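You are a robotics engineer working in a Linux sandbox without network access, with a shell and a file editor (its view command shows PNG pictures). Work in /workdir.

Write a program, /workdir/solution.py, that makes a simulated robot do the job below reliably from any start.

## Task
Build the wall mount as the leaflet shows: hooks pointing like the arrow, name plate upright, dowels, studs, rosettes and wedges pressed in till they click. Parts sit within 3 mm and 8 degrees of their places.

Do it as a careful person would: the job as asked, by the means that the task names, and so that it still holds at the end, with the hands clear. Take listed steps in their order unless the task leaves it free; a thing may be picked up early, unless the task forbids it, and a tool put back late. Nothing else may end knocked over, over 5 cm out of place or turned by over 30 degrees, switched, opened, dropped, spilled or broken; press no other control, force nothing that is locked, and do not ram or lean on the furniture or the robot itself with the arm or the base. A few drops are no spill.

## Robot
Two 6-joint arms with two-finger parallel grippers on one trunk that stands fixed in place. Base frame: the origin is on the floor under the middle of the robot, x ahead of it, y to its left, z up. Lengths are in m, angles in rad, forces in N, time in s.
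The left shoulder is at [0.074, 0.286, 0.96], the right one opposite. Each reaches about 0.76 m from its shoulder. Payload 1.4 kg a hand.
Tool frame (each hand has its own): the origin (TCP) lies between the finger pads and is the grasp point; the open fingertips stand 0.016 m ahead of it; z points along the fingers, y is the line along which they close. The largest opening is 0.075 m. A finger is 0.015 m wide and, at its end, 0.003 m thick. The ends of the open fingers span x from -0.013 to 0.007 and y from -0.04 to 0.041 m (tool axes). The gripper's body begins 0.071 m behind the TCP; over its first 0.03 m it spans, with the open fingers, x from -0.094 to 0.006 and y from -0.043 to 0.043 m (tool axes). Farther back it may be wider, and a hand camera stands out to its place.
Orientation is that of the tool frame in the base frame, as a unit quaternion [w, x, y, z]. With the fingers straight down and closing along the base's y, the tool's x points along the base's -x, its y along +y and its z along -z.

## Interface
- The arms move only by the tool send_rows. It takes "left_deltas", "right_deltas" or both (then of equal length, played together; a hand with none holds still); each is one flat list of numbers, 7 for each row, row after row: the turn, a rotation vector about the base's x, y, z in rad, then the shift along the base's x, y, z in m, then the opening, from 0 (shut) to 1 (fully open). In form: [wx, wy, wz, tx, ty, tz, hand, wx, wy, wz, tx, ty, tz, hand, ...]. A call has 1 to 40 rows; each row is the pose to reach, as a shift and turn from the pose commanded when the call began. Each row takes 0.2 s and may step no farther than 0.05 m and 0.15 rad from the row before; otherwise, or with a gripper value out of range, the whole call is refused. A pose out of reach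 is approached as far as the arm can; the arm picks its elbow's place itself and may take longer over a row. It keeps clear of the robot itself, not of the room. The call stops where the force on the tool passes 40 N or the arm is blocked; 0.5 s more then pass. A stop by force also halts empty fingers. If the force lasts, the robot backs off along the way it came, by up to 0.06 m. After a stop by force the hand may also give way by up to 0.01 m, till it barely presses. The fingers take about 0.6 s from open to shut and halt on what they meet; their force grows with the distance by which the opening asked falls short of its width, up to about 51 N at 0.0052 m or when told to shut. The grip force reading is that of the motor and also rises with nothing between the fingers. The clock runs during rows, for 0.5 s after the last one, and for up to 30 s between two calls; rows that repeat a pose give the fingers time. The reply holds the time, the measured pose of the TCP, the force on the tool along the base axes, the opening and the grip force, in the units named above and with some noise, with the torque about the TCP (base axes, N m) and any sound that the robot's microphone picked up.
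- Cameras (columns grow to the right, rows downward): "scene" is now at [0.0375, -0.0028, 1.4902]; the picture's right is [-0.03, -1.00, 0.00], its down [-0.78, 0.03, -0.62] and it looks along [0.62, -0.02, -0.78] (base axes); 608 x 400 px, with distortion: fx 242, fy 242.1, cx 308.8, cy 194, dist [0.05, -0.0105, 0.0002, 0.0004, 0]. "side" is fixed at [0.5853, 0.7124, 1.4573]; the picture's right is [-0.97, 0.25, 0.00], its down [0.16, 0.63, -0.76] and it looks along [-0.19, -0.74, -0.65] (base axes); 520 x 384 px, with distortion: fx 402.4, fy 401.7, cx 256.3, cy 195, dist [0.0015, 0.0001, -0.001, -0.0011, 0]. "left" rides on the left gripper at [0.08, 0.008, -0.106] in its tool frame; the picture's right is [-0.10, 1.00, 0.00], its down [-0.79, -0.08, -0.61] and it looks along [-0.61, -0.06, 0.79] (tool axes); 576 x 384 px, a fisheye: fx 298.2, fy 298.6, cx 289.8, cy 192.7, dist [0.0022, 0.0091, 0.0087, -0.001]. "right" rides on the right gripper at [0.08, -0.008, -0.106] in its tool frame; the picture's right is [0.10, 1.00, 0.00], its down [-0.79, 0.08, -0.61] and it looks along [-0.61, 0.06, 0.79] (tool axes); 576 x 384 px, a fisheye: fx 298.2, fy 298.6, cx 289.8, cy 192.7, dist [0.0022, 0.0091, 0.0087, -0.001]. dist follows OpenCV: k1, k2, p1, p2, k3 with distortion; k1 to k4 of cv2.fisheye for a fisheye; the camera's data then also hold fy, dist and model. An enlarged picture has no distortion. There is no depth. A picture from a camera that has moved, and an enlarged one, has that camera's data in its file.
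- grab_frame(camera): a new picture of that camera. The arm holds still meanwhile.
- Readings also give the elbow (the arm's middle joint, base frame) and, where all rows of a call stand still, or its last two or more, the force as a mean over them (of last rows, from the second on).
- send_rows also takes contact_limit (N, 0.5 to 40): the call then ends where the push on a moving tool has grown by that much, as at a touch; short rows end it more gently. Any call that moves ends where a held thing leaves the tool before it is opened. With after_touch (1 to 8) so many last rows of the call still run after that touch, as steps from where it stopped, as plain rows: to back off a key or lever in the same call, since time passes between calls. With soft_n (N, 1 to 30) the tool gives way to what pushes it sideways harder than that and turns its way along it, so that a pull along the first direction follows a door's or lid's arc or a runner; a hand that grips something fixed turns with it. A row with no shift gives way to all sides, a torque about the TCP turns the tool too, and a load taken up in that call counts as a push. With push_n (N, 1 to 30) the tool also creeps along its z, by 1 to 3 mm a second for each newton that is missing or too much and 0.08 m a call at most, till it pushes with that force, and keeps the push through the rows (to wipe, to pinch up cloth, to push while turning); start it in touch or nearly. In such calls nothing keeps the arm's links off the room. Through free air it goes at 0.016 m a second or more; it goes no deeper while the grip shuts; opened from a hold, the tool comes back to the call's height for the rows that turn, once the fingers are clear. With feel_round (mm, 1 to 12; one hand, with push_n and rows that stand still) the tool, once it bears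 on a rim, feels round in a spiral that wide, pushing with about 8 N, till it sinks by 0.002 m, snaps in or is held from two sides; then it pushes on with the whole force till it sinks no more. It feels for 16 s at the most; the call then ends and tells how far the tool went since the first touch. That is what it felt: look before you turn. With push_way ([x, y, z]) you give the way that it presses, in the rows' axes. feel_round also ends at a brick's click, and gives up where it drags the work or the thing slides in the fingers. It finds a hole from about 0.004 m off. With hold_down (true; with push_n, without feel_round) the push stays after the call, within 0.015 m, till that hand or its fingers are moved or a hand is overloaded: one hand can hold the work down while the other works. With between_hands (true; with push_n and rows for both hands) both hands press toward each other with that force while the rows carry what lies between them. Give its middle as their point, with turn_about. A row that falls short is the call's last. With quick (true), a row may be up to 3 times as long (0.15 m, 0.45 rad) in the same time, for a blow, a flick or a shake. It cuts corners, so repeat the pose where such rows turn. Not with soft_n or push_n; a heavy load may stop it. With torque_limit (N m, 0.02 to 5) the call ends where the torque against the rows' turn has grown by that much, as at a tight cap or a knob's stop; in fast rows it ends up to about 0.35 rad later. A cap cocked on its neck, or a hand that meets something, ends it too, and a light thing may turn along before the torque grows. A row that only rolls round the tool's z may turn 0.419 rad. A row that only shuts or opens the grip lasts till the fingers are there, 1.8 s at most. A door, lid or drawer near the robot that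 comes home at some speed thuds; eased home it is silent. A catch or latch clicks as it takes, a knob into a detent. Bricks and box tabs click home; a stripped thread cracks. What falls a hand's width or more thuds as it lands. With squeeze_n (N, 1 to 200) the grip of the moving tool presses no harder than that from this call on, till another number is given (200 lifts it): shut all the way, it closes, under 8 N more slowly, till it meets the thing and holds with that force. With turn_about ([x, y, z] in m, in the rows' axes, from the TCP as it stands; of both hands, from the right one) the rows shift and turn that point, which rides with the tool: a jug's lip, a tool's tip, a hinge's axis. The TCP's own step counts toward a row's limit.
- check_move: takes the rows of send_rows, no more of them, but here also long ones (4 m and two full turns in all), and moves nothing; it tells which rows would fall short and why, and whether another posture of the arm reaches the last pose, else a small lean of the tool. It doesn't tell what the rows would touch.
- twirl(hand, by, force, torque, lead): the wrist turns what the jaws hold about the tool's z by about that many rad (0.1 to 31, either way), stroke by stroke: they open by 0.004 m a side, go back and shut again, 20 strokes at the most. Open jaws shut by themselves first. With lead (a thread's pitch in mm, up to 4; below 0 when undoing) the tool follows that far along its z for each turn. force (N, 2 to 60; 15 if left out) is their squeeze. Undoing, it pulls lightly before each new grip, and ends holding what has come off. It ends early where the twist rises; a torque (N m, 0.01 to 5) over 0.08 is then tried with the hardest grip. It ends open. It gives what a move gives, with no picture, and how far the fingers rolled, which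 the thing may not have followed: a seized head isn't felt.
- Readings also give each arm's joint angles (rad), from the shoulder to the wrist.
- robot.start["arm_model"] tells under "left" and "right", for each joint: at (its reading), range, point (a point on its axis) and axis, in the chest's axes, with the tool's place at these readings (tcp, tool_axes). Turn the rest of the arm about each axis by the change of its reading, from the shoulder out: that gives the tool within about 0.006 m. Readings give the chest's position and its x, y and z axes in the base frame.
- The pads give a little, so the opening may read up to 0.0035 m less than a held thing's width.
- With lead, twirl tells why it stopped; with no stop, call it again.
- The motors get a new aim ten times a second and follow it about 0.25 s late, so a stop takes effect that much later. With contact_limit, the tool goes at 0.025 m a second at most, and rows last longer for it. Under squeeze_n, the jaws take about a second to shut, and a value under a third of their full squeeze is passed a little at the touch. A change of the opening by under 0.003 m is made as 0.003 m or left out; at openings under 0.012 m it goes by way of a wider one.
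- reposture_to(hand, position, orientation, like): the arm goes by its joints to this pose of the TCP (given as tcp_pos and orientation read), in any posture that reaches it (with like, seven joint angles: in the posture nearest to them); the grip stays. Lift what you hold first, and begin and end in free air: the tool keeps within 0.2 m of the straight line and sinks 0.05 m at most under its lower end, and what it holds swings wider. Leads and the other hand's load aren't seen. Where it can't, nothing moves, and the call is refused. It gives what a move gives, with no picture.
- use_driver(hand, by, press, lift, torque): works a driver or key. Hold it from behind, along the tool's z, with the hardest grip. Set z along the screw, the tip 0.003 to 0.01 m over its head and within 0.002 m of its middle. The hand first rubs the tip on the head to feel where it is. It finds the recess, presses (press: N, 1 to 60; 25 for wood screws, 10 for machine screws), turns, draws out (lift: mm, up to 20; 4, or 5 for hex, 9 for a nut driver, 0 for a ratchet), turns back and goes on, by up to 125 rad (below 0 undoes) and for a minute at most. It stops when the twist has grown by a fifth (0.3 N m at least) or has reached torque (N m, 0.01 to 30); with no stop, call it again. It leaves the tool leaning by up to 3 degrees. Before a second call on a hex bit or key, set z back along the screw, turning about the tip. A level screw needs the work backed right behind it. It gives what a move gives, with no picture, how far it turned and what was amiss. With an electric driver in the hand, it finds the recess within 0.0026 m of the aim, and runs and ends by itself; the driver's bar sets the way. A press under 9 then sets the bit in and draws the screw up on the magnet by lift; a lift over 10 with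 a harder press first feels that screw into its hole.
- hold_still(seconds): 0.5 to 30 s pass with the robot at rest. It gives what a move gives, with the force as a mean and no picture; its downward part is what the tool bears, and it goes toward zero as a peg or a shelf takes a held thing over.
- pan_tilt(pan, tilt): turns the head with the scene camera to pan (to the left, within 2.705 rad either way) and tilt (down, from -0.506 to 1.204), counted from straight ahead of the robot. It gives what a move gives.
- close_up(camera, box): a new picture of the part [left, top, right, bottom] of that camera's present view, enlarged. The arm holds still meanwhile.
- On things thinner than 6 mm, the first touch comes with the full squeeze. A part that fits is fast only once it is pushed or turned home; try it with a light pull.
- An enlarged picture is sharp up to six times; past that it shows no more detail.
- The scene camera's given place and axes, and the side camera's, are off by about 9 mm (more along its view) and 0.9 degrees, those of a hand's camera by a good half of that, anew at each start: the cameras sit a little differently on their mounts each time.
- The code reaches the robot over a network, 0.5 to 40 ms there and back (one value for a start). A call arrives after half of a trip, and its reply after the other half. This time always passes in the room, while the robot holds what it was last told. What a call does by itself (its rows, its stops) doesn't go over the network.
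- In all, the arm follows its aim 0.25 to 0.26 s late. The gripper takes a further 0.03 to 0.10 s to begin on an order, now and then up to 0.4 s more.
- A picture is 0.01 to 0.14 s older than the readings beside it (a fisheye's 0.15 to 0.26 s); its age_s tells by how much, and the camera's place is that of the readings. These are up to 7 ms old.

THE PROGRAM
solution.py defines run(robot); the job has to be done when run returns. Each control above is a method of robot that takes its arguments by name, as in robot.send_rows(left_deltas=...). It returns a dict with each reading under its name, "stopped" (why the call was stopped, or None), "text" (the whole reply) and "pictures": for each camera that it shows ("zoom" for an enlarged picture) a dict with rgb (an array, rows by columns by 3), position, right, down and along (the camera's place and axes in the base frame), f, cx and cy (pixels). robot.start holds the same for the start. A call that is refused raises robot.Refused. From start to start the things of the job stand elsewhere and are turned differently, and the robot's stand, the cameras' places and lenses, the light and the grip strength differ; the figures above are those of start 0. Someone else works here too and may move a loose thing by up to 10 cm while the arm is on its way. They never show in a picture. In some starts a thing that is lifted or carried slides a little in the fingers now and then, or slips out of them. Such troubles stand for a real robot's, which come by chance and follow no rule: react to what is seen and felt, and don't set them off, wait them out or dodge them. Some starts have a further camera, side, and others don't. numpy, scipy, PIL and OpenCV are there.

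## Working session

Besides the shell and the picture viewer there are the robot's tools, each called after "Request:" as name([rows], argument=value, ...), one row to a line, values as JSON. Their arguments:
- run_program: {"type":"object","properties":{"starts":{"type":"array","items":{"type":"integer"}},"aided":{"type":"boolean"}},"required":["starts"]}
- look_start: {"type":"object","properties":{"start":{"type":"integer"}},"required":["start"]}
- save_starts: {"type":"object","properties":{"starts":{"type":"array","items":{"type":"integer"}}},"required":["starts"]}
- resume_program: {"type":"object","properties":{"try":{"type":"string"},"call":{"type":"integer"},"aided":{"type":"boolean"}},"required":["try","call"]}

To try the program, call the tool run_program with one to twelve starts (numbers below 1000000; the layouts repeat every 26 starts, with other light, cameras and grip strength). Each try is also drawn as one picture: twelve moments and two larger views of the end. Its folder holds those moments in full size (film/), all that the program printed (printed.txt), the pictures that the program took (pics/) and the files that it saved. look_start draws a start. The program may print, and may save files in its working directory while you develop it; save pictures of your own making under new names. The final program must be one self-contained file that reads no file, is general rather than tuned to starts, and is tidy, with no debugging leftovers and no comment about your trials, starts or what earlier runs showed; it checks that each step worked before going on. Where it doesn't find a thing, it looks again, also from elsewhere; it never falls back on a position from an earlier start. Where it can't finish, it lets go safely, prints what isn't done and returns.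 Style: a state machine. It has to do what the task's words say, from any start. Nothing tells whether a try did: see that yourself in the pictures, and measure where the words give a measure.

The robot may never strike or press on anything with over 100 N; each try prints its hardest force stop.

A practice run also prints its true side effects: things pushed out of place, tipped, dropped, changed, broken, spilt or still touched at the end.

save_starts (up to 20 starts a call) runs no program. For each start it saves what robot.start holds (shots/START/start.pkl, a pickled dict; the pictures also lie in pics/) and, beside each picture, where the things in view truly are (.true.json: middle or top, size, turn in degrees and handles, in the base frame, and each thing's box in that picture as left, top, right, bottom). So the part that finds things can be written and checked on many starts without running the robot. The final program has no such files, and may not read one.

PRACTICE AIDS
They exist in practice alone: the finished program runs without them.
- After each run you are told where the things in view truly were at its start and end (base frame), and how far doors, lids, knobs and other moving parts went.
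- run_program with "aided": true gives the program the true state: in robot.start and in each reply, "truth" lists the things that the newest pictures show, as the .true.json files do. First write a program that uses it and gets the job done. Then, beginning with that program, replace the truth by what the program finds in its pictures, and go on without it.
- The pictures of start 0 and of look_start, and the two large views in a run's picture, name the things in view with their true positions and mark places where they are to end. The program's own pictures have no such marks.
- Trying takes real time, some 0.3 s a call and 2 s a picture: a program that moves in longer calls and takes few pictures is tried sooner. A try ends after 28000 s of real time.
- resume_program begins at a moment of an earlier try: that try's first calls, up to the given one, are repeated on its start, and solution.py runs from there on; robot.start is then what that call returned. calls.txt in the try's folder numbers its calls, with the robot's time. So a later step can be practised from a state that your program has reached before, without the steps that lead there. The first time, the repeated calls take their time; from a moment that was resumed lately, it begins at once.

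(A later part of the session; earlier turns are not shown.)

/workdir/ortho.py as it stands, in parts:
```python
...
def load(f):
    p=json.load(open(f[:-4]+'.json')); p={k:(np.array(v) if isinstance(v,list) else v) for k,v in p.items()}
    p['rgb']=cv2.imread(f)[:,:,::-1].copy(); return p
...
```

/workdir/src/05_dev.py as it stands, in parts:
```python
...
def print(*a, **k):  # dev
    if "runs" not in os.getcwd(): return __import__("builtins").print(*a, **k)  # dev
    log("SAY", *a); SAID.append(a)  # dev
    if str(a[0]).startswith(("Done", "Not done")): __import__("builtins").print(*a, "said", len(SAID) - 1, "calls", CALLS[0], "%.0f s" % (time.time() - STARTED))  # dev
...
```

```bash
cd /workdir; cat src/60_rig.py; sed -n 280,310p src/70_job.py
```

```text
# ---------------------------------------------------------------- the robot's controls

class Trouble(Exception):
    """A step did not go as planned; the message tells what was seen or felt."""


class Rig:
    """Moves the arms and takes pictures, in the work frame."""

    def __init__(self, robot):
        self.robot = robot
        self.arms = [Arm(hand) for hand in HANDS]
        self.reply = robot.start
        self.head = None
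        self.clicked, self.pops = False, []
        for arm in self.arms:
            if "left_tcp_pos" not in robot.start: continue  # dev
            arm.take_readings(robot.start)
            arm.commanded = arm.read

    def call(self, control, **arguments):
        self.reply = getattr(self.robot, control)(**arguments)
        for arm in self.arms:
            if arm.hand + "_tcp_pos" in self.reply:
                arm.take_readings(self.reply)
        sounds = " ".join(line for line in self.reply["text"].splitlines() if line.startswith("heard"))
        for sound in re.findall("snap|click|pop", sounds):
            self.clicked = sound != "pop"
            if not self.clicked:
                self.pops.append(min((arm.tool[:3, 3] for arm in self.arms), key=lambda spot: spot[2]))
        trace(control, arguments, self)  # dev
        return self.reply

    def send(self, arm, poses, opening=None, **options):
        """Runs through commanded poses of the base frame, one a row. Returns why it stopped, or None."""
        arm.opening = arm.opening if opening is None else opening
        if inject(self, arm, poses): return "the held thing left the tool"  # dev
        for first in range(0, len(poses), 40):
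            batch = np.array(poses[first:first + 40])
            steps = difference(batch, arm.commanded)
            rows = np.c_[steps[:, 3:], steps[:, :3], np.full(len(steps), arm.opening)]
            stopped = self.call("send_rows", **{arm.hand + "_deltas": rows.ravel().tolist()}, **options)["stopped"]
            if not stopped and apart(batch[-1], arm.read)[0] > 0.012:
                stopped = "it fell short"
            arm.commanded = arm.read if stopped else batch[-1]
            log("     lag", short(difference(batch[-1], arm.read)))  # dev
            if stopped:
                return stopped
        return None

    def follow(self, arm, path, stride=0.04, rest=0, wait=0, **options):
        """Runs through a list of joint readings, in rows of about that length, with still rows before and after."""
        poses, last = [arm.commanded] * wait, arm.linkage.joints(arm.commanded)
        for q in np.clip(path, LOWEST + 0.005, HIGHEST - 0.005):
            fine = arm.linkage.chain(np.linspace(last, q, 9))[2]
            far, turn = apart(fine[1:], fine[:-1])
            count = int(np.ceil(8 * max(far.max() / stride, turn.max() / min(stride * 5, 0.14), 1e-3)))
            poses += list(arm.linkage.chain(np.linspace(last, q, count + 1)[1:])[2])
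            last = q
        return self.send(arm, poses + poses[-1:] * rest, **options)

    def glide(self, arm, *poses, stride=0.01, rest=2, **options):
        """Moves the tool through these poses in straight lines. Returns why it stopped, or None."""
        path = [q for A, B in zip((arm.aim, *poses), poses) for q in arm.straight(A, B, stride)]
        return self.follow(arm, path, rest=rest, **options)

    def creep(self, arm, goal, back=None, **options):
        """Eases the tool in to a goal, after backing off from it by that shift. The joints then lag much alike each time.

        Their friction may be taken for a touch, so a stop counts only if it comes again.
        """
        goal = nudged(goal, arm.lag)
        starts = [arm.aim] if back is None else [shifted(goal, back)] * 2
        far = apart(starts[0], goal)[0]
        steps = [between(goal, starts[0], left / far) for left in np.array([8, 5.5, 3.5, 2, 1, 0.4]) * MM if left < far]
        return (self.glide(arm, *starts[1:], *starts[1:], *steps, goal, **options)
                and self.glide(arm, goal, stride=2 * MM, **options))

    def bear(self, arm, goal, force, stroke=np.zeros(3)):
        """Takes the tool to a goal, presses straight down there with that force through a stroke, and eases off again."""
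        goal = nudged(goal, arm.lag)
        path, along = arm.straight(arm.aim, goal, 2 * MM), arm.straight(goal, shifted(goal, stroke), 3 * MM)
        rising, falling = ((0.2, 0.4, 0.6, 0.75, 0.9, 1), (1, 0.6, 0.2, 0)) if force > 8 else ((0.5, 1), (0,))
        path += [arm.bearing(path[-1], force * share) for share in rising] + [arm.bearing(q, force) for q in along]
        path += [arm.bearing(along[-1], force * share) for share in falling]
        self.follow(arm, path, rest=2, contact_limit=min(force + 14, 36))

    def travel(self, arm, goal, relief, gap=None, load=None, room=0.015, leaving=()):
        """Moves the tool through the leaving poses, then over the relief to the goal; load lists what it holds.

        The fingers go to the gap once they are above everything.
        """
        cloud = np.vstack([hand_points(arm.gap), *([] if gap is None else [hand_points(gap)]), *([] if load is None else [load])])
        arm.commanded = between(arm.commanded, arm.read, 0.3 if apart(arm.commanded, arm.read)[0] < 4 * MM else 1)
        relief = relief.grown(8)
        poses = [arm.aim, *leaving]
        for height in np.arange(0.03, 0.32, 0.01):
            ends = arm.raised(poses[-1], height), arm.raised(goal, height)
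            tools = arm.pose_at(np.linspace(*arm.joints_for(np.array(ends)), 50))
            if min(relief.clearance(points).min() for points in (apply(tools, cloud), wrist_points(tools))) > room:
                break
        up = [q for A, B in zip(poses, poses[1:]) for q in arm.straight(A, B, 0.01)]
        up += arm.straight(poses[-1], ends[0], 0.02) + [arm.joints_for(ends[0])]
        arm.offset = arm.lag = np.zeros(6)
        onward = [arm.joints_for(ends[1])] * 2 + arm.straight(ends[1], goal, 0.02)
        if gap is None:
            stopped = self.follow(arm, up + onward, rest=2)
        else:
            stopped = self.follow(arm, up) if ends[0][2, 3] > poses[0][2, 3] else None
            stopped = stopped or self.follow(arm, onward, rest=2, wait=3, opening=min(gap / FULL_GAP, 1.0))
        if stopped or apart(arm.tool, goal)[0] > 0.015:
            raise Trouble(f"the {arm.hand} hand did not get through: {stopped or 'the goal is out of its reach'}")
        if gap is not None and arm.gap > gap + 4 * MM:
            raise Trouble(f"the {arm.hand} hand's fingers do not shut")

    def park(self, arm, relief_of):
        if np.abs(arm.q - arm.parked).max() > 0.05:
            self.travel(arm, arm.pose_at(arm.parked), relief_of(), room=0.03)

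    def set_gap(self, arm, gap, **options):
        self.send(arm, [arm.commanded] * 2, opening=min(gap / FULL_GAP, 1.0), **options)

    def picture(self, camera, box=None):
        if box is None:
            return View(self.call("grab_frame", camera=camera)["pictures"][camera])
        return View(self.call("close_up", camera=camera, box=[int(v) for v in box])["pictures"]["zoom"])

    def close_up(self, camera, wide, points, least):
        """An enlarged picture of these points of a wide one, no smaller than so many of its pixels."""
        pixels = wide.project(points)
        low, high = pixels.min(0), pixels.max(0)
        half = np.minimum(np.maximum((high - low) / 2, least / 2), wide.size / 2)
        middle = np.clip((low + high) / 2, half, wide.size - half)
        view = self.picture(camera, np.r_[middle - half, middle + half])
        view.pose = wide.pose
        return view

    def look_closely(self, arm, wide, part):
        """A close-up of a part from where the hand's camera took this wide picture; that one itself for a long part."""
        shape = part.kind.shape
        if shape.size > 0.1:
            return wide
        view = self.close_up(arm.hand, wide, apply(part.pose, shape.middle + (shape.corners - shape.middle) * 1.5), 64)
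        view.faint = 0.07
        return view

    def find_tray(self):
        """Sets the work frame by the head camera. Returns whether the tray was found."""
        wide = self.picture("scene")
        wide.pose = inverse(flat_pose(0.52, 0, 0.751)) @ wide.told
        likeness, seen = tray_likeness(wide), wide.pose
        tries = [flat_pose(x, y, 0, yaw) @ seen for x in np.arange(-0.2, 0.2, 0.02)
                 for y in np.arange(-0.24, 0.25, 0.02) for yaw in np.arange(-3, 4) * 5 * DEG]
        wide.pose = max(tries, key=likeness)
        likeness, seen = tray_likeness(wide), wide.pose
        step, _ = search(lambda x: likeness(nudged(seen, x, np.zeros(3))), np.repeat([0.012, 0.02], 3))
        wide.pose = nudged(seen, step, np.zeros(3))
        locate_camera([wide], TRAY, reaches=(4, 2))
        views = [self.close_up("scene", wide, box_corners(MAT[:2], y, [0]), 60) for y in ((-0.42, 0), (0, 0.42))]
        _, weights = locate_camera(views, TRAY, reaches=(8, 4, 2))
        base = views[0].pose @ inverse(views[0].told)
        wide.pose = base @ wide.told
        self.head = wide
        origin = inverse(base)[:3, 3]
        for arm in self.arms:
            arm.base = inverse(flat_pose(*origin, -yaw_of(base)))
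        log("tray", origin, yaw_of(base) / DEG, weights.mean())  # dev
        return weights.mean() > 0.4

    def find_fingers(self, arm):
        """Measures how the hand's camera sits, if the fingers show well enough."""
        views, gaps = [self.picture(arm.hand)], [arm.gap]
        for gap in (0.055, 0.03):
            self.set_gap(arm, gap)
            views.append(self.picture(arm.hand, (190, 125, 390, 258)))
            gaps.append(arm.gap)
        self.set_gap(arm, FULL_GAP)
        for view in views:
            view.pose = inverse(arm.read) @ view.told
        arm.mount, support = find_mount(views, gaps)
        log("mount", arm.hand, difference(arm.mount, inverse(arm.read) @ views[0].told) * 1000, support)  # dev
        arm.mount_known = support > 0.45

    def overview(self):
        """A view straight down on the table, joined from enlarged pictures of the head camera; None without the tray."""
        boxes = [box_corners((-0.24, 0.2), (y - 0.165, y + 0.165), [0]) for y in (-0.39, -0.13, 0.13, 0.39)]
        views = [self.close_up("scene", self.head, box, 60) for box in boxes]
        wide = self.picture("scene")
        if not self.follow_tray(views):
            return None
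        for view in [wide] + views:
            view.pose = self.head.pose
        return mosaic([wide] + views, (-0.26, 0.3), (-0.62, 0.62))

    def follow_tray(self, views):
        """Lets the work frame go along with the tray if it has slid. Returns whether these views show the tray."""
        T, weights = fit_pose(views, TRAY, np.eye(4), likely_moves(5 * MM, 1e-6, 1e-6, 1 * DEG), (), (8 * MM, 4 * MM, 2 * MM))
        far, turn = apart(T, np.eye(4))
        log("tray at", short(difference(T, np.eye(4))), weights.mean())  # dev
        if far + 0.3 * turn > 1.5 * MM and weights.mean() > 0.4:
            self.head.pose = inverse(T) @ self.head.pose
            for arm in self.arms:
                arm.base = inverse(T) @ arm.base
        return weights.mean() > 0.3

    def look(self, arm, things=(), held=(), pressing=False):
        """A picture of the hand's camera, placed by the tray in it, or by the readings where the tray doesn't show.

        Things and held list (shape, pose) pairs that may hide the tray, the latter in the tool frame.
        """
        view = self.picture(arm.hand)
        expected = arm.tool @ arm.mount
        carried = [(gripper_shape(round(arm.gap / MM)), np.eye(4)), *held]
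        known, tray = arm.calibrated, TRAY if expected[2, 3] > 0.045 else TRAY_FROM_THE_SIDE
        for rough in (False, True) if known else (True,):
            view.pose = expected
            if rough:
                likeness = tray_likeness(view, [(s, arm.tool @ T) for s, T in carried])
                spread = np.repeat([0.004, 0.015] if known else [0.012, 0.05], 3)
                view.pose = nudged(expected, search(lambda x: likeness(nudged(expected, x)), spread)[0])
            others = [*things, *((s, view.pose @ inverse(arm.mount) @ T) for s, T in carried)]
            information, weights = locate_camera([view], tray, others, (8, 4, 2.5), *((0.0014, 0.006) if known else ()))
            seen = view.pose @ inverse(arm.mount)
            log("look", arm.hand, rough, len(weights), weights.mean(), short(difference(seen, arm.tool)))  # dev
            if len(weights) > 80 and weights.mean() > 0.45 and (not known or apart(seen, arm.tool)[0] < 0.012):
                if not pressing:
                    if np.trace(np.linalg.inv(information + np.eye(6))[:3, :3]) < (0.7 * MM) ** 2:
                        arm.learn(seen)
                    arm.offset = difference(seen, arm.pose_at(arm.q))
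                return view
            if len(weights) <= 80:
                break
        view.pose = expected
        return view
        if self.part:
            return State.EXAMINE
        bench.settle()
        self.part = next((part for part in bench.parts if part.place and not part.home), None)
        if self.part:
            return State.PRESS
        if places and give_up(self, places[0].kind): return State.PLAN  # dev
        if not places:
            return State.FINISH
        kind = places[0].kind
        parts = (bench.strays() if self.tries["shove", kind] < 4 else []) or bench.loose(kind)
        if not parts:
            return State.SEARCH
        self.transfer = bench.next_transfer(parts, places, self.rig.arms)
        if self.transfer and try_shove(self): return State.SHOVE  # dev
        if self.transfer is None:
            self.part = min(parts, key=lambda part: part.seen_closely)
            return State.SHOVE if self.part.seen_closely else State.EXAMINE
        self.part, self.target = self.transfer.part, self.transfer.target
        self.part.pose = self.transfer.source.pose
        self.setbacks += 0 if self.target.place else 0.25 if self.transfer.cost < 9 else 1
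        log("plan", self.transfer.arm.hand, self.transfer.cost, "width", self.transfer.width / MM, *[(lean(s.tool), s.play / MM, (s.pose[:3, 3] / MM).round(1)) for s in (self.transfer.source, self.target)], "grip", (inverse(self.part.pose) @ self.transfer.source.tool)[:3, 3] / MM)  # dev
        return State.APPROACH

    def search(self):
        """Looks for a missing part with a hand's camera, from another pose each time."""
        kind = self.bench.open_places()[0].kind
        sweep, turn = divmod(self.tries["search", kind], len(SEARCH_POSES))
        self.tries["search", kind] += 1
        if sweep == 4:
            self.note(f"No loose {kind.name} is to be seen.")
```

```bash
cd /workdir; ls runs/033_start25 | head; ls runs/033_start25/film runs/033_start25/pics | head -40; grep -n "^plan" runs/033_start25/log.txt | cut -c1-250 | head -20; cat exp/pics.py
```

```text
calls.txt
dbg
film
film.png
fits.pkl
log.txt
pics
printed.txt
solution.py
states.pkl
runs/033_start25/film:
00_0s.png
01_70s.png
02_164s.png
03_249s.png
04_365s.png
05_593s.png
06_693s.png
07_872s.png
08_985s.png
09_1106s.png
10_1413s.png
11_1481s.png

runs/033_start25/pics:
000_left.json
000_left.png
000_right.json
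000_right.png
000_scene.json
000_scene.png
000_side.json
000_side.png
005_scene.json
005_scene.png
006_zoom.json
006_zoom.png
007_zoom.json
007_zoom.png
008_zoom.json
008_zoom.png
009_zoom.json
009_zoom.png
010_zoom.json
010_zoom.png
011_zoom.json
011_zoom.png
012_scene.json
012_scene.png
015_left.json
121:plan right 1.506 width 12.0 ('+35/30', 7.0, array([ -13.3, -409.2,    0. ])) ('+35/-0', 7.0, array([ 79., -75.,   6.])) grip [-3.605  0.    35.021]
209:plan left 1.506 width 12.0 ('+35/-135', 7.0, array([-199.1,  -49.1,    0. ])) ('+35/-30', 7.0, array([79., 75.,  6.])) grip [-3.605  0.    35.021]
287:plan right 1.008 width 12.0 ('-5/-105', 7.0, array([-176.1, -281.1,    0. ])) ('-5/-75', 7.0, array([-79., -75.,   6.])) grip [ 1.955  0.    33.871]
416:plan right 1.766 width 12.0 ('+40/-15', 7.0, array([ 133. , -333.2,  -11. ])) ('+40/-0', 7.0, array([-79.,  75.,   6.])) grip [-5.354  0.    34.825]
497:plan left 1.106 width 40.0 ('+20/-0', 7.0, array([-20.1, 245. ,   0.3])) ('+20/-0', 7.0, array([ 0., 75., 19.])) grip [-21.624   0.     20.891]
527:plan right 1.061 width 40.0 ('+15/0', 7.0, array([ -20.1, -245. ,    0.2])) ('+15/-0', 7.0, array([  0., -75.,  19.])) grip [-14.854   0.     19.98 ]
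606:plan left 1.106 width 40.0 ('+20/-0', 7.0, array([-77.3, 259.8,   0.2])) ('+20/-0', 7.0, array([ 0., 75., 19.])) grip [-21.624   0.     20.891]
689:plan right 1.4 width 32.0 ('-10/-3', 7.0, array([-190.9,   19.2,    0. ])) ('-10/-90', 7.0, array([ 0.,  0., 19.])) grip [  0.    -13.617  19.202]
834:plan right 1.519 width 32.0 ('-20/60', 7.0, array([-103.7, -227. ,    0.4])) ('-20/-90', 7.0, array([ 0.,  0., 19.])) grip [ 0.     6.074 20.101]
910:plan right 2.299 width 14.0 ('-20/-90', 7.0, array([-109.8, -339.5,    0. ])) ('-20/135', 4.5, array([  0., -31.,   9.])) grip [ 1.926  0.    37.601]
992:plan left 2.811 width 14.0 ('+25/75', 7.0, array([-193.9,  328.1,    0. ])) ('+25/-30', 7.0, array([ 0., 31., 15.])) grip [-2.111  0.    33.808]
1094:plan right 1.734 width 28.0 ('-5/-15', 7.0, array([-175.1, -325.3,    0. ])) ('-5/-90', 7.0, array([   0., -135.,    8.])) grip [-1.401  0.    30.17 ]
1224:plan left 2.228 width 28.0 ('+20/-0', 7.0, array([ 75.5, 354.3,   0. ])) ('+20/-0', 4.5, array([  0., 135.,   8.])) grip [-0.986  0.    30.443]
1302:plan left 1.997 width 40.0 ('+60/45', 7.0, array([-164. ,  404.1,    0. ])) ('+60/-90', 7.0, array([44.4, 75. , 19. ])) grip [ 8.     9.075 67.281]
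1412:plan left 2.082 width 19.0 ('+65/11', 7.0, array([-77.8, 410.5,   0. ])) ('+65/-0', 7.0, array([ 44.4, -75. ,  19. ])) grip [-9.85   0.    67.455]
1499:plan left 1.247 width 40.0 ('+25/65', 7.0, array([-36.7, 314.3,   0. ])) ('+25/-90', 7.0, array([-37.6,  75. ,  19. ])) grip [ 8.     2.658 58.967]
1613:plan left 3.827 width 24.0 ('+0/62', 7.0, array([-26.1, 434.4,  -1.4])) ('+0/-120', 7.0, array([-93.4, 262.3,   9.5])) grip [ 0.  12.5 30.5]
1698:plan left 2.524 width 40.0 ('+34/60', 7.0, array([-93. , 262.6,   9. ])) ('-55/-150', 7.0, array([-148. ,   -6.9,    0. ])) grip [ 8.    12.247 62.303]
1776:plan right 1.027 width 19.0 ('+10/120', 7.0, array([-147.9,   -7.5,    0.2])) ('+10/-0', 7.0, array([-37.6, -75. ,  19. ])) grip [-2.317  0.    36.622]
1873:plan right 2.067 width 18.0 ('+40/-0', 7.0, array([-144.9, -378.2,    0. ])) ('+40/-0', 4.5, array([-53.5,  75. ,  19. ])) grip [-12.95    0.     40.969]
import glob,cv2,numpy as np,sys
# pics.py size run:call ...
S=int(sys.argv[1]);ims=[]
for a in sys.argv[2:]:
    run,c=a.split(':');f=glob.glob(f'/workdir/runs/{run}/dbg/{int(c):04d}_*.jpg')[0]
    im=cv2.imread(f);h,w=im.shape[:2];k=S/max(h,w);im=cv2.resize(im,None,fx=k,fy=k,interpolation=cv2.INTER_AREA)
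    im=(255*(im/255.)**.8).astype('u1')
    M=np.zeros((S,S,3),'u1');M[:im.shape[0],:im.shape[1]]=im
    cv2.putText(M,a,(3,14),0,.5,(0,0,255),1);ims.append(M)
n=min(len(ims),1300//S);ims+=[ims[0]*0]*(-len(ims)%n)
cv2.imwrite('/workdir/v/a.png',np.vstack([np.hstack(ims[k:k+n]) for k in range(0,len(ims),n)]))
```

```bash
cd /workdir; cat src/50_arms.py src/45_gripper.py src/43_relief.py
```

```text
# ---------------------------------------------------------------- arms

LOWEST = np.array([-2.583, -1.536, 0.035, -1.536, 0.035, -2.059])
HIGHEST = np.array([3.019, 2.059, 3.054, 1.536, 3.107, 2.059])
SQUARE = np.array([0, 0, np.pi / 2, np.pi / 2, np.pi / 2, 0])
FULL_GAP = 0.075
# How far each joint gives, motor and gears together, for each newton metre.
GIVE = np.array([0.136, 0.176, 0.24, 3.3, 3.6, 3.4]) * DEG
MOST_LAG = np.repeat([6 * MM, 1.5 * DEG], 3)


def turns_about(axis, angles):
    cross = np.cross(np.eye(3), axis)
    angles = np.asarray(angles)[..., None, None]
    return np.eye(3) + np.sin(angles) * cross + (1 - np.cos(angles)) * (cross @ cross)


class Linkage:
    """The drawn geometry of one arm, in the base frame. Poses and joint angles may come in stacks."""

    def __init__(self, side):
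        self.side = side
        self.axes = np.array([-EZ * side, EY, EY, EY, EX * side, EZ * side])
        self.points = np.array([(x, 0.3 * side, z) for x, z in (
            (0.06, 0.96), (0.08, 0.96), (0.08, 1.224), (0.325, 1.284), (0.325, 1.21), (0.325, 1.21))])
        self.tool = tool_pose((0.281, 0.3 * side, 1.0437))

    def chain(self, q):
        """The joints' axes and places, and the tool's pose."""
        T = np.broadcast_to(np.eye(4), q.shape[:-1] + (4, 4))
        axes, points = [], []
        for k, (axis, point) in enumerate(zip(self.axes, self.points)):
            axes.append(T[..., :3, :3] @ axis)
            points.append(T[..., :3, :3] @ point + T[..., :3, 3])
            R = turns_about(axis, q[..., k] - SQUARE[k])
            T = T @ pose(point - R @ point, R)
        return np.stack(axes, -2), np.stack(points, -2), T @ self.tool

    def joints(self, T):
        """The joint angles for a tool pose; the elbow comes out straight where the pose is too far."""
        x, z = T[..., :3, 0], T[..., :3, 2]
        wrist = T[..., :3, :] @ WRIST - self.points[0]
        outward = unit(wrist * (1, 1, 0))
        pitch = np.arctan2((z * outward).sum(-1), -z[..., 2])
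        far = (wrist * outward).sum(-1) - 0.02 - 0.074 * np.sin(pitch)
        high = wrist[..., 2] + 0.074 * np.cos(pitch)
        upper, lower = 0.264, np.hypot(0.245, 0.06)
        bend = np.arccos(np.clip((far ** 2 + high ** 2 - upper ** 2 - lower ** 2) / (2 * upper * lower), -1, 1))
        shoulder = np.pi / 2 - np.arctan2(high, far) - np.arctan2(lower * np.sin(bend), upper + lower * np.cos(bend))
        elbow = bend + np.arctan2(0.06, 0.245)
        back = -np.cos(pitch)[..., None] * outward - np.sin(pitch)[..., None] * EZ
        swing = np.arcsin(np.clip((z * np.cross(EZ, outward)).sum(-1), -1, 1))
        roll = np.arctan2((x * np.cross(z, back)).sum(-1), (x * back).sum(-1))
        return np.stack([-self.side * np.arctan2(outward[..., 1], outward[..., 0]), shoulder, elbow,
                         np.pi - pitch - shoulder - elbow, np.pi / 2 + self.side * swing, -self.side * roll], -1)

    def loads(self, q):
        """The torques with which the arm's weight bears on its joints."""
        axes, points, tool = self.chain(q)
        weights = [(1, 1.3, points[..., 1:3, :].mean(-2)), (2, 1.0, points[..., 2:4, :].mean(-2)),
                   (3, 0.5, points[..., 3, :]), (4, 0.4, points[..., 4, :]),
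                   (5, 0.7, tool[..., :3, :] @ np.array([-0.044, 0, -0.1, 1]))]
        return sum((np.cross(centre[..., None, :] - points, -9.8 * mass * EZ) * axes).sum(-1) * (np.arange(6) <= link)
                   for link, mass, centre in weights)


class Arm:
    """One arm, with what its camera has shown about the errors of its readings.

    The errors are the joints' zeros, the joints' give under load, and a shift and turn of the arm's foot.
    """
    USUAL = np.r_[np.zeros(6), (0, 0.04, 0.05, 0.25, 0.8, 0), np.zeros(3), (0, -1, 0)] * DEG
    SPREAD = np.r_[np.array([1, 1, 1, 2.5, 2, 2.5, 0.001, 0.02, 0.04, 0.12, 0.25, 0.001]) * DEG, np.full(3, 0.012),
                   np.array([0.2, 0.4, 0.3]) * DEG]

    def __init__(self, hand):
        self.hand = hand
        self.side = 1 if hand == "left" else -1
        self.linkage = Linkage(self.side)
        self.errors = self.USUAL.copy()
        self.base = np.eye(4)
        self.mount, self.mount_known = np.eye(4), False
        self.sightings = []
        self.offset = self.lag = np.zeros(6)
        self.opening = 1.0
        self.commanded = self.read = self.q = self.gap = None

    def take_readings(self, reply):
        w, *vector = reply[self.hand + "_orientation"]
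        self.read = pose(reply[self.hand + "_tcp_pos"], Rotation.from_quat([*vector, w]).as_matrix())
        self.q = self.linkage.joints(self.read)
        self.gap = reply[self.hand + "_finger_gap"]

    def pose_at(self, q, errors=None):
        """Where the tool is in the work frame when the joints read q."""
        errors = self.errors if errors is None else errors
        true = q + errors[:6] + errors[6:12] * self.linkage.loads(q)
        return nudged(self.base, errors[12:], self.shoulder) @ self.linkage.chain(true)[2]

    @property
    def tool(self):
        """Where the tool is now, with the offset that the last look has shown."""
        return nudged(self.pose_at(self.q), self.offset)

    @property
    def aim(self):
        """Where the tool would be if the joints had reached their command."""
        return nudged(self.pose_at(self.linkage.joints(self.commanded)), self.offset)

    @property
    def calibrated(self):
        return len(self.sightings) >= 5

    @property
    def shoulder(self):
        return apply(self.base, self.linkage.points[0])

    @property
    def parked(self):
        """The readings at which the arm leaves the table to the other arm and to the head camera."""
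        return self.linkage.joints(tool_pose((0.2, 0.43 * self.side, 1.04), 0.5 * self.side, 0.25))

    @property
    def platform(self):
        """The top corners of this arm's side of the robot's platform, shifted by the error of the readings there,
        for it is by its readings that the robot keeps the hand away from it."""
        q = self.linkage.joints(tool_pose((0.33, 0.25 * self.side, 0.8), 0, 0.6))
        error = (self.pose_at(q) - self.base @ self.linkage.chain(q)[2])[:3] @ CAMERA
        return apply(self.base, box_corners((-0.2, 0.169), (-0.08 * self.side, 0.44 * self.side), [0.865])) + error

    def straight(self, A, B, stride):
        """The readings along a straight line of the tool."""
        far, turn = apart(A, B)
        shares = np.linspace(0, 1, int(max(far / stride, turn / 0.1)) + 2)[1:]
        return list(self.joints_for(np.array([nudged(between(A, B, share), -self.offset) for share in shares])))

    def raised(self, T, height):
        """T raised to a height, and moved to or from the shoulder as far as it takes to stay in reach."""
        return T if T[2, 3] >= height else self.within_reach(shifted(T, EZ * (height - T[2, 3])))

    def within_reach(self, T):
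        inward = unit((self.shoulder - T[:3, 3]) * (1, 1, 0))
        poses = shifted(T, np.outer(np.outer(np.arange(60) * 5 * MM, (1, -1)), inward))
        return poses[(self.margin(poses) > 0.05).argmax()]

    def unloaded(self, T):
        """The readings at which the tool would be at T if the joints didn't give."""
        return self.linkage.joints(inverse(nudged(self.base, self.errors[12:], self.shoulder)) @ T) - self.errors[:6]

    def joints_for(self, T):
        """The readings at which the tool is at T."""
        q = self.unloaded(T)
        return q - self.errors[6:12] * self.linkage.loads(q)

    def bearing(self, q, force):
        """The command with which the tool stays where the readings q put it, while it presses down with that force."""
        axes, points, tool = self.linkage.chain(q)
        torques = -force * np.cross(axes, apply(tool, EZ * TIP) - points)[:, 2]
        return q + torques * GIVE

    def margin(self, T):
        """The angle that is left to the nearest joint limit or to the wall with the tool at T; below zero out of reach."""
        q = self.unloaded(T)
        # The elbow is straight at 0.24 and has to keep some bend; more so where the wrist's error shortens the reach.
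        q[..., 2] = LOWEST[2] - 0.21 + np.sqrt(np.maximum((q[..., 2] - 0.24) ** 2 - 3 * max(self.errors[3], 0), 0))
        return np.minimum(np.minimum(q - LOWEST, HIGHEST - q).min(-1), (T[..., 1, :] @ WRIST - WALL - 0.09) * 4)

    def make_up(self, goal, share):
        """Lets the next moves make up for that share of how far the tool has missed this goal."""
        self.lag = np.clip(difference(self.aim, between(goal, self.tool, share)), -MOST_LAG, MOST_LAG)

    def run_up(self, goal, relief, cloud):
        """A shift up and aside from a goal that keeps a cloud of the tool's points clear of the relief and the tool in
        reach, and from which each of the big joints has some way to go, so that none of them sticks."""
        shifts = np.vstack([drum(0, 0, 5 * MM, [8 * MM]), EZ * 8 * MM])
        starts = shifted(goal, shifts)
        turns = np.abs(self.joints_for(starts) - self.joints_for(goal))[:, :3].min(1)
        room, margin = relief.clearance(apply(starts, cloud)), self.margin(starts)
        return shifts[(turns + 10 * np.minimum(room - 3 * MM, 0) + 0.2 * np.minimum(margin - 0.12, 0)).argmax()]

    def learn(self, tool):
        """Takes in that the tool has just been seen at this pose."""
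        self.sightings.append((self.q, inverse(self.base) @ tool))
        q, seen = map(np.array, zip(*self.sightings[:10], *self.sightings[10:][-70:]))
        noise = np.repeat([0.7 * MM, 0.15 * DEG], 3)

        def misfit(x):
            off = difference(self.base @ seen, self.pose_at(q, self.USUAL + x * self.SPREAD)) / noise
            return np.r_[(off / (1 + (off / 3) ** 2) ** 0.25).ravel(), x]

        start = (self.errors - self.USUAL) / self.SPREAD
        self.errors = self.USUAL + least_squares(misfit, start, max_nfev=8).x * self.SPREAD
# ---------------------------------------------------------------- the gripper, in the tool frame

# Cuts through a finger: z, its far edge's x, and its thickness. The edge on the camera's side is straight.
FINGER = np.array([(16, -5, 3), (-12.6, -31, 7.3), (-38, -56, 18), (-48, -73, 22), (-54, -95, 25),
                   (-72, -95, 28)]) * MM
FINGER_EDGE = 7 * MM
TIP = 16 * MM
CAMERA = np.array([0.08, 0, -0.106, 1])
WRIST = np.array([-0.044, 0, -0.1663, 1])


@functools.lru_cache(maxsize=None)
def gripper_shape(gap_mm):
    """The fingers and the body, as far as the hand's own camera sees them."""
    shape = Shape(1)
    for side in (-1, 1):
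        for cuts in zip(FINGER, FINGER[1:]):
            shape.solids.append(Solid([(x, side * (gap_mm * MM / 2 + y), z) for z, far, thick in cuts
                                       for x in (far, FINGER_EDGE) for y in (0, thick)]))
    shape.solids.append(Solid(box_corners((-0.094, 0.008), (-0.046, 0.046), (-0.101, -0.06))))
    return shape


def finger_outline(view, gap):
    """The fingers' contours against the room, for a view whose pose is given in the tool frame."""
    strokes = [((7, 3.2, 11), (7, 7.3, -12.6), 16, EY), ((7, 7.3, -12.6), (7, 18.8, -40), 20, EY),
               ((6, 0.8, 16), (6, 2.2, 16), 8, EZ)]
    if gap > 0.05:
        strokes.append(((-14.8, 0, 5), (-37.9, 0, -30), 12, -EY))
    points, outs = [], []
    for mirror, (a, b, count, away) in itertools.product(((1, 1, 1), (1, -1, 1)), strokes):
        a, b = ((np.array(end) * MM + EY * gap / 2) * mirror for end in (a, b))
        points.append(a + (np.arange(count)[:, None] + 0.5) / count * (b - a))
        out = unit(np.cross(b - a, points[-1] - view.eye))
        outs.append(out * np.sign(out @ (away * mirror))[:, None])
    points, outs = np.vstack(points), np.vstack(outs)
    keep = view.holds(view.project(points))
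    return Outline(points[keep], outs[keep], np.ones(keep.sum(), bool), -np.ones(keep.sum()))


def find_mount(views, gaps):
    """The camera's true pose in the tool frame, from the empty fingers in its pictures; and the fit's support."""
    told = views[0].pose
    line, light = finger_outline(views[0], gaps[0]), np.log(views[0].blurred(1.5).sum(2) + 0.01)

    def contrast(step):
        outside, inside = (sample(light, views[0].project(line.points + line.out * by, nudged(told, step)))
                           for by in (2 * MM, -2 * MM))
        return np.tanh(outside - inside).mean()

    prior = np.repeat([6 * MM, 0.3 * DEG], 3)
    x, _ = search(contrast, prior)
    for reach in (6, 3, 2):
        for view in views:
            view.pose = nudged(told, x)
        matches = [EdgeMatch(v, finger_outline(v, gap), reach * v.focal[0] / 400) for v, gap in zip(views, gaps)]
        x, _, weights = fit_edges(matches, lambda m, step: m.view.project(m.line.points, nudged(told, step)),
                                  prior, np.geomspace(1.0, 0.4, 6), x)
    return nudged(told, x), weights.mean()


@functools.lru_cache(maxsize=None)
def finger_points(gap_mm, shut_mm):
    """Points on the fingers' lower parts at this gap, and on their tips when shut to the other one."""
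    points = []
    for k, z in enumerate(np.r_[16:-12:-2.5, -12:-39:-3.25] * MM):
        far, thick = (np.interp(-z, -FINGER[:, 0], FINGER[:, column]) for column in (1, 2))
        across = np.linspace(far, FINGER_EDGE, 2 if k % 2 else int((FINGER_EDGE - far) / (6 * MM if k else 3 * MM)) + 2)
        inside = [0] + [(shut_mm - gap_mm) * MM / 2] * (k < 5) + [thick / 2] * (k > 8)
        points += [box_corners(across, [thick], [z]), box_corners(across if k == 0 else across[[0, -1]], inside, [z])]
    points = np.vstack(points) + EY * gap_mm * MM / 2
    return np.vstack([points, points * (1, -1, 1)]).astype(np.float32)


@functools.lru_cache(maxsize=None)
def body_points(gap_mm):
    """Points on the rest of the hand: the fingers' roots, the housing, the camera on its stalk, and the wrist."""
    half = gap_mm * MM / 2
    roots = [(x, side * (half + thick), z) for z, far, thick in FINGER[2:] for x in (far, FINGER_EDGE) for side in (-1, 1)]
    camera = [(x, y, z) for x, z in ((0.067, -0.112), (0.088, -0.096), (0.104, -0.117), (0.083, -0.133))
              for y in (-0.023, 0.023)]
    pieces = ((np.vstack([roots, box_corners((-0.096, 0.009), (-0.047, 0.047), (-0.1, -0.06))]), 13),
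              (box_corners((0.0, 0.08), (-0.012, 0.012), (-0.116, -0.096)), 14), (camera, 12),
              (drum(-0.044, 0, 0.034, (-0.2, -0.1)), 22))
    return np.vstack([Solid(corners).skin(spacing * MM) for corners, spacing in pieces]).astype(np.float32)


def hand_points(gap):
    return np.vstack([finger_points(round(gap / MM), round(gap / MM))[::3], body_points(round(gap / MM))])


def wrist_points(tools):
    """Points under the wrist's motor, which stands out forward however the hand is rolled."""
    along = tools[..., :3, 2]
    middle = tools[..., :3, :] @ WRIST + 0.06 * unit(EX - along[..., :1] * along)
    return middle[..., None, :] + np.vstack([drum(0, 0, 0.05, [-0.015]), drum(0, 0, 0.025, [-0.042])[::2]])


GRIPPER_CORNERS = Solid(np.vstack([finger_points(20, 20), body_points(20)])).corners
# ---------------------------------------------------------------- heights

class Relief:
    """How high things stand at each square millimetre of the work frame."""
    CORNER = np.array([-0.6, -0.8])

    def __init__(self, heights=None):
        self.heights = np.full((1000, 1600), TABLE, np.float32) if heights is None else heights

    def cells(self, points):
        return np.clip((points[..., :2] - self.CORNER) / MM + 0.5, 0, np.array(self.heights.shape) - 1).astype(np.int32)

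    def at(self, points):
        row, column = ((points[..., k] * 1000 + (0.5 - float(self.CORNER[k]) * 1000)).astype(np.int32) for k in (0, 1))
        return self.heights.take(row * self.heights.shape[1] + column, mode="clip")

    def fill(self, corners, height, heights=None):
        hull = cv2.convexHull(np.ascontiguousarray(self.cells(corners)[:, ::-1]))
        cv2.fillConvexPoly(self.heights if heights is None else heights, hull, float(height))

    def plus(self, things):
        """A copy to which these (shape, pose) pairs are added."""
        heights = self.heights.copy()
        for shape, T in things:
            cells = self.cells(apply(T, shape.corners))
            whole = tuple(slice(low, high + 1) for low, high in zip(cells.min(0), cells.max(0)))
            before = heights[whole].copy()
            for solid in shape.solids:
                cells = self.cells(apply(T, solid.corners))
                window = tuple(slice(low, high + 1) for low, high in zip(cells.min(0), cells.max(0)))
                spots = np.moveaxis(np.mgrid[window], 0, -1) * MM + self.CORNER - T[:2, 3]
                normals = solid.planes[:, :3] @ T[:3, :3].T
                slope = np.where(np.abs(normals[:, 2]) < 1e-6, 1e-6, normals[:, 2])
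                cuts = T[2, 3] - (spots @ normals[:, :2].T + solid.planes[:, 3]) / slope
                top, bottom = cuts[..., slope > 0].min(-1), cuts[..., slope < 0].max(-1)
                heights[window] = np.maximum(heights[window], np.where(top >= bottom, top, TABLE))
            for mouth in shape.mouths if abs(T[2, 2]) > 0.95 else ():
                self.fill(apply(T, mouth), T[2, 3], heights)
            heights[whole] = np.maximum(heights[whole], before)
        return Relief(heights)

    def grown(self, millimetres):
        """A copy in which things are wider all round; narrower for a negative number."""
        disc = cv2.getStructuringElement(cv2.MORPH_ELLIPSE, (2 * abs(millimetres) + 1,) * 2)
        return Relief((cv2.dilate if millimetres > 0 else cv2.erode)(self.heights, disc))

    def clearance(self, points):
        """The least height of a cloud of points, or of each in a stack, over what stands below."""
        return (points[..., 2] - self.at(points)).min(-1)

    def openness(self, eyes, points):
        """For each eye, the share that it sees of those points which lie above the relief."""
        points = points[points[:, 2] > self.at(points) + MM].astype(np.float32)
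        rays = eyes[:, None].astype(np.float32) - points
        clear = np.ones(rays.shape[:2], bool)
        for share in np.geomspace(0.02, 0.9, 20).tolist():
            clear &= points[:, 2] + share * rays[..., 2] > self.at(points + share * rays)
        return clear.sum(1) / max(len(points), 1)


BARE_TRAY = Relief().plus([(TRAY, np.eye(4))])
```

```bash
cd /workdir; ls runs/033_start25/dbg | sed -n 1,400p | grep -E "^02[6-9]" ; ls runs/033_start25/pics | grep -E "^2[7-9]"; grep -n "" runs/033_start25/calls.txt | sed -n 272,290p | cut -c1-250; python3 - <<'E'
import cv2,numpy as np
ims=[cv2.imread(f'/workdir/runs/033_start25/pics/{n}') for n in sorted(__import__('os').listdir('/workdir/runs/033_start25/pics')) if n.endswith('right.png') and 270<int(n[:3])<292]
print(len(ims))
ims=ims[:4]
while len(ims)<4: ims.append(ims[0]*0)
cv2.imwrite('/workdir/v/a.png',np.vstack([np.hstack(ims[:2]),np.hstack(ims[2:])]))
E
```

```text
0265_refit.jpg
0268_refit.jpg
0274_grasp.jpg
0277_held.jpg
0280_held.jpg
0288_held.jpg
0291_held.jpg
0294_held.jpg
0297_held.jpg
270_left.json
270_left.png
272_left.json
272_left.png
276_left.json
276_left.png
278_left.json
278_left.png
280_left.json
280_left.png
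282_left.json
282_left.png
284_left.json
284_left.png
286_left.json
286_left.png
288_left.json
288_left.png
291_zoom.json
291_zoom.png
292_zoom.json
292_zoom.png
293_zoom.json
293_zoom.png
294_zoom.json
294_zoom.png
295_scene.json
295_scene.png
297_right.json
297_right.png
298_zoom.json
298_zoom.png
272:272 457.2 s grab_frame
273:273 458.6 s send_rows
274:274 458.6 s close_up
275:275 463.7 s send_rows
276:276 463.8 s grab_frame
277:277 463.9 s close_up
278:278 467.1 s send_rows
279:279 467.1 s grab_frame
280:280 467.8 s close_up
281:281 470.3 s send_rows
282:282 472.0 s send_rows
283:283 472.9 s send_rows
284:284 477.1 s send_rows
285:285 478.5 s send_rows
286:286 485.3 s send_rows
287:287 485.4 s grab_frame
288:288 485.8 s close_up
289:289 489.1 s send_rows
290:290 489.1 s grab_frame
0Traceback (most recent call last):
  File "<stdin>", line 5, in <module>
IndexError: list index out of range
```

View /workdir/v/a.png

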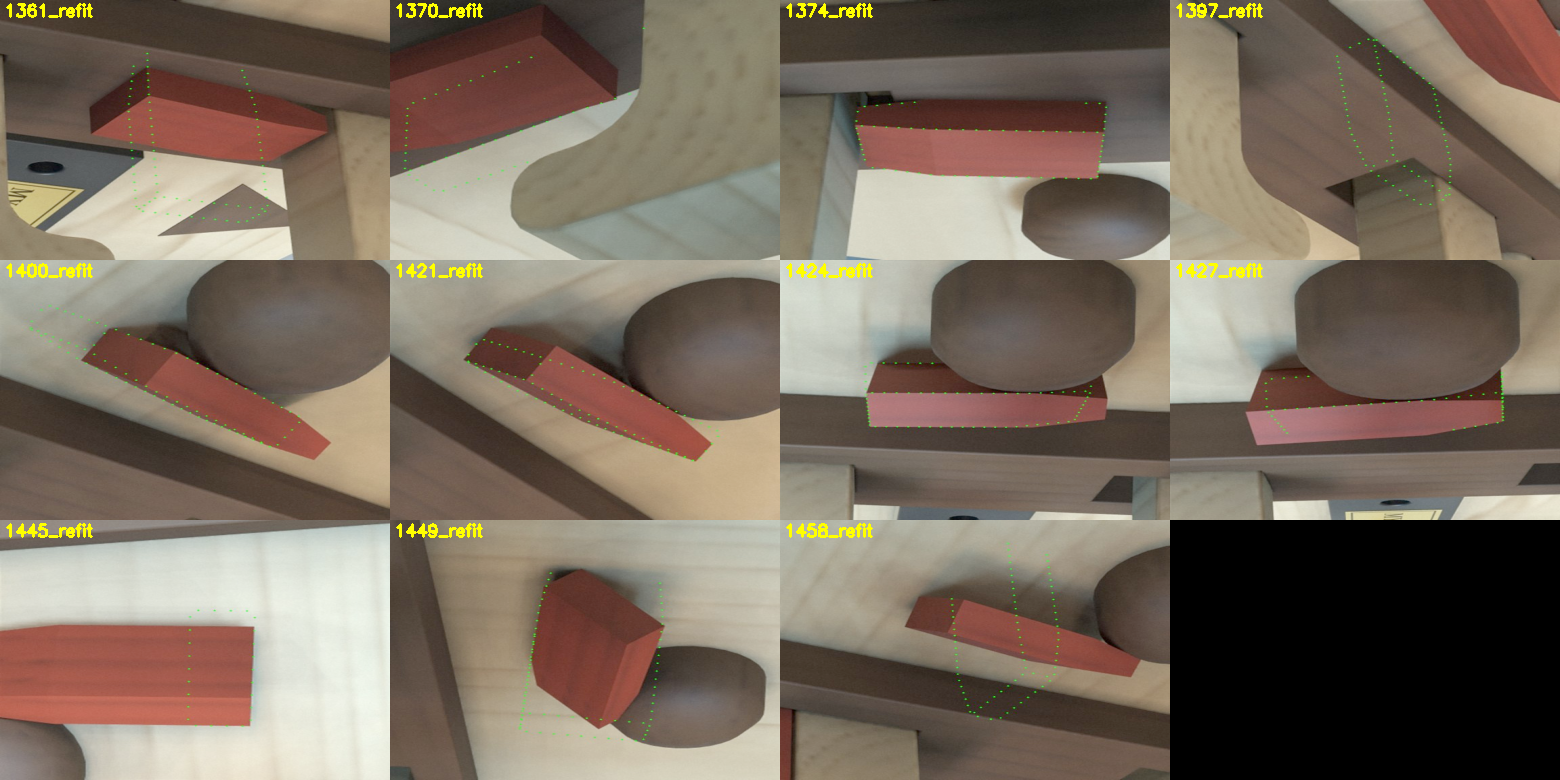

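```bash
cd /workdir; python3 exp/pics.py 640 033_start25:274 033_start25:277 033_start25:280 033_start25:288
```

```text
(no output)
```

View /workdir/v/a.png

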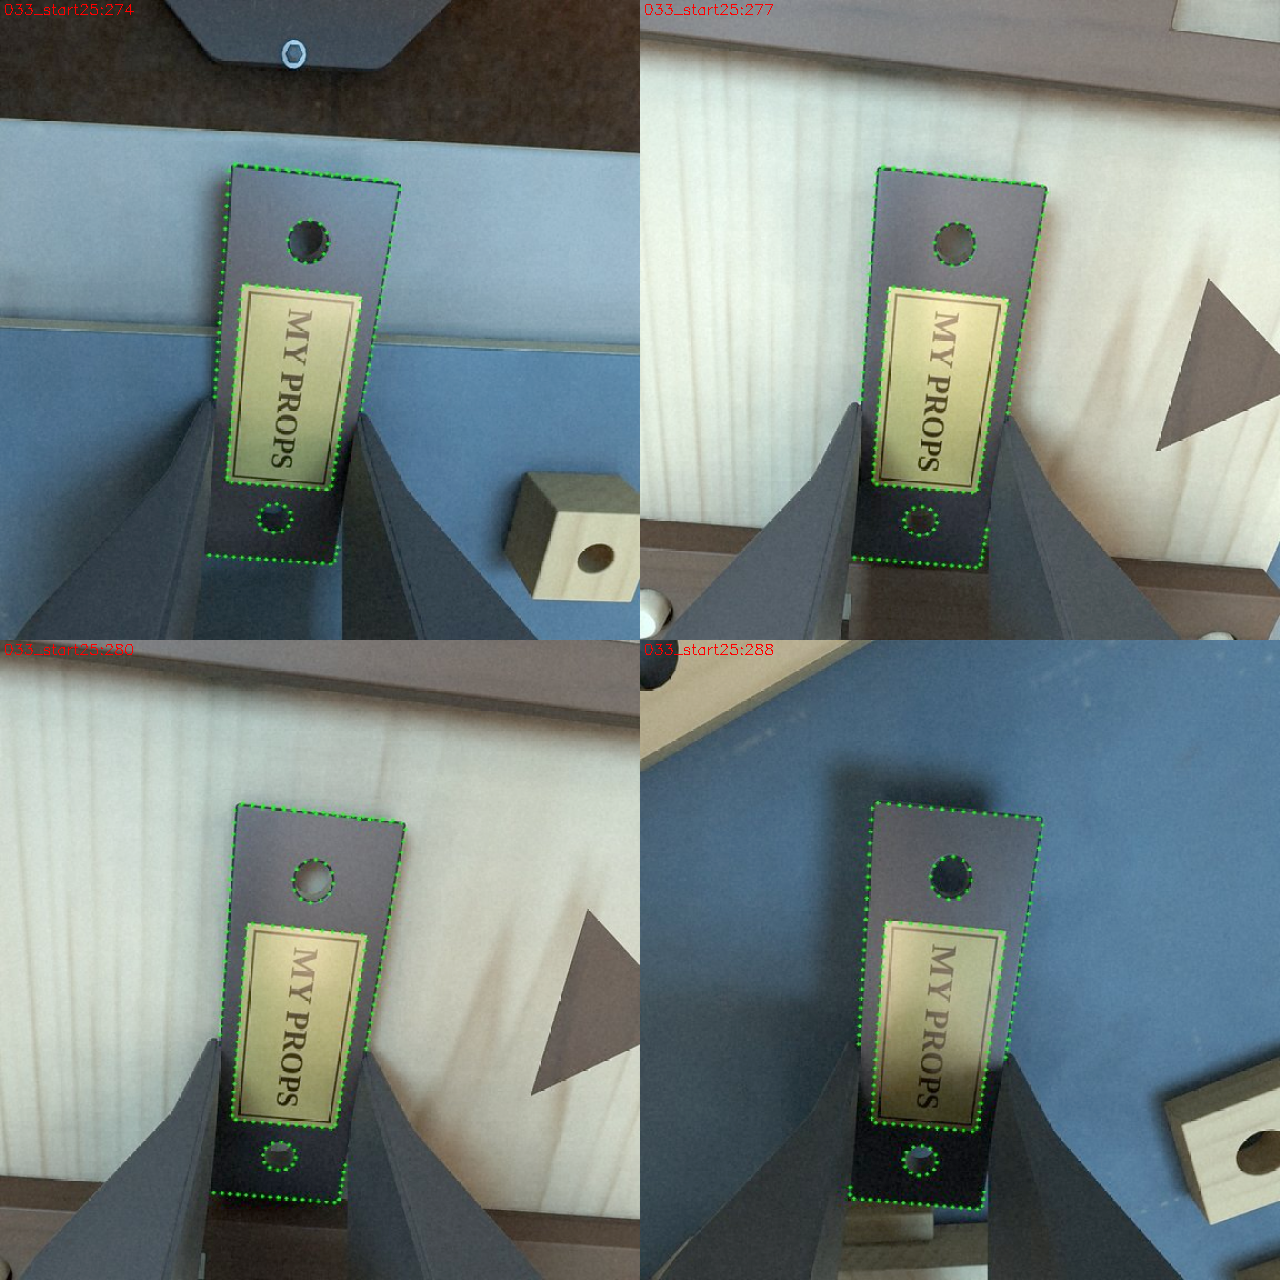

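```bash
cd /workdir; python3 - <<'E'
import cv2,numpy as np,glob,re
calls=[l.split() for l in open('runs/033_start25/calls.txt')]
fs=sorted(glob.glob('runs/033_start25/pics/*.png'))
fs=[f for f in fs if not f.split('/')[-1].startswith('000')]
fs.sort(key=lambda f:int(f.split('/')[-1].split('_')[0]))
pc=[c for c in calls if c[-1] in('grab_frame','close_up')]
print(len(fs),len(pc),fs[:12],pc[:12])
import json
print(json.load(open(fs[200].replace('.png','.json'))))
E
grep -n "^found\|leaflet" runs/033_start25/log.txt | head -30
```

```text
562 562 ['runs/033_start25/pics/005_scene.png', 'runs/033_start25/pics/006_zoom.png', 'runs/033_start25/pics/007_zoom.png', 'runs/033_start25/pics/008_zoom.png', 'runs/033_start25/pics/009_zoom.png', 'runs/033_start25/pics/010_zoom.png', 'runs/033_start25/pics/011_zoom.png', 'runs/033_start25/pics/012_scene.png', 'runs/033_start25/pics/015_left.png', 'runs/033_start25/pics/017_zoom.png', 'runs/033_start25/pics/019_zoom.png', 'runs/033_start25/pics/021_left.png'] [['4', '6.0', 's', 'grab_frame'], ['5', '8.2', 's', 'close_up'], ['6', '8.2', 's', 'close_up'], ['7', '9.0', 's', 'close_up'], ['8', '9.1', 's', 'close_up'], ['9', '9.1', 's', 'close_up'], ['10', '9.2', 's', 'close_up'], ['11', '9.2', 's', 'grab_frame'], ['13', '37.5', 's', 'grab_frame'], ['15', '38.9', 's', 'close_up'], ['17', '40.0', 's', 'close_up'], ['19', '41.5', 's', 'grab_frame']]
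{'position': [0.5469, -0.0095, 0.9134], 'right': [0.9951, 0.092, -0.0369], 'down': [0.0989, -0.9485, 0.3009], 'along': [-0.0072, -0.303, -0.9529], 'f': 653.8, 'cx': 261.5, 'cy': 333.3, 'age_s': 0.221}
37:found batten 1.151 [ -20.1 -245.     7.2] [-0. -0.  1.] 0.057
38:found batten 1.335 [-20.1 245.    7.3] [-0.  0.  1.] -0.008
39:found hook 1.293 [-169.6  409.6   35.1] [ 0. -0.  1.] 135.299
40:found hook 1.04 [-70. 412.  35.] [ 0. -0.  1.] 11.369
41:found hook 0.912 [-44.  317.6  35. ] [-0. -0.  1.] 155.253
42:found hook 1.125 [-16.8 469.1  -1.5] [0.47 0.88 0.  ] 152.079
43:found plate 1.314 [-190.9   19.2    4.5] [0. 0. 1.] 87.251
44:found wedge 1.394 [  65.3 -378.3   18. ] [ 0. -0.  1.] -0.224
45:found wedge 1.485 [  -4.8 -378.3   18. ] [0. 0. 1.] 0.025
46:found wedge 1.471 [ -74.9 -378.3   18. ] [0. 0. 1.] -0.02
47:found wedge 1.44 [-144.9 -378.3   18. ] [ 0. -0.  1.] -0.03
48:found rosette 1.412 [ 75.4 354.3  13.1] [-0. -0.  1.] -0.217
49:found rosette 1.334 [-175.1 -325.3   13.1] [-0.  0.  1.] -0.27
50:found stud 1.192 [-109.8 -339.4   15. ] [-0.  0.  1.] 0.047
51:found stud 1.282 [-193.9  328.1   15. ] [-0.  0.  1.] 0.004
52:found dowel 1.063 [ -13.3 -409.2   17. ] [0. 0. 1.] 0.009
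53:found dowel 1.096 [ 133.  -333.2    6. ] [ 0. -0.  1.] -0.031
54:found dowel 1.243 [-176.1 -281.    17. ] [0. 0. 1.] 0.076
55:found dowel 1.245 [-199.1  -49.1   17. ] [-0.  0.  1.] 0.159
524:found batten 0.598 [-77.3 259.8   7.2] [-0.  0.  1.] -0.015
```

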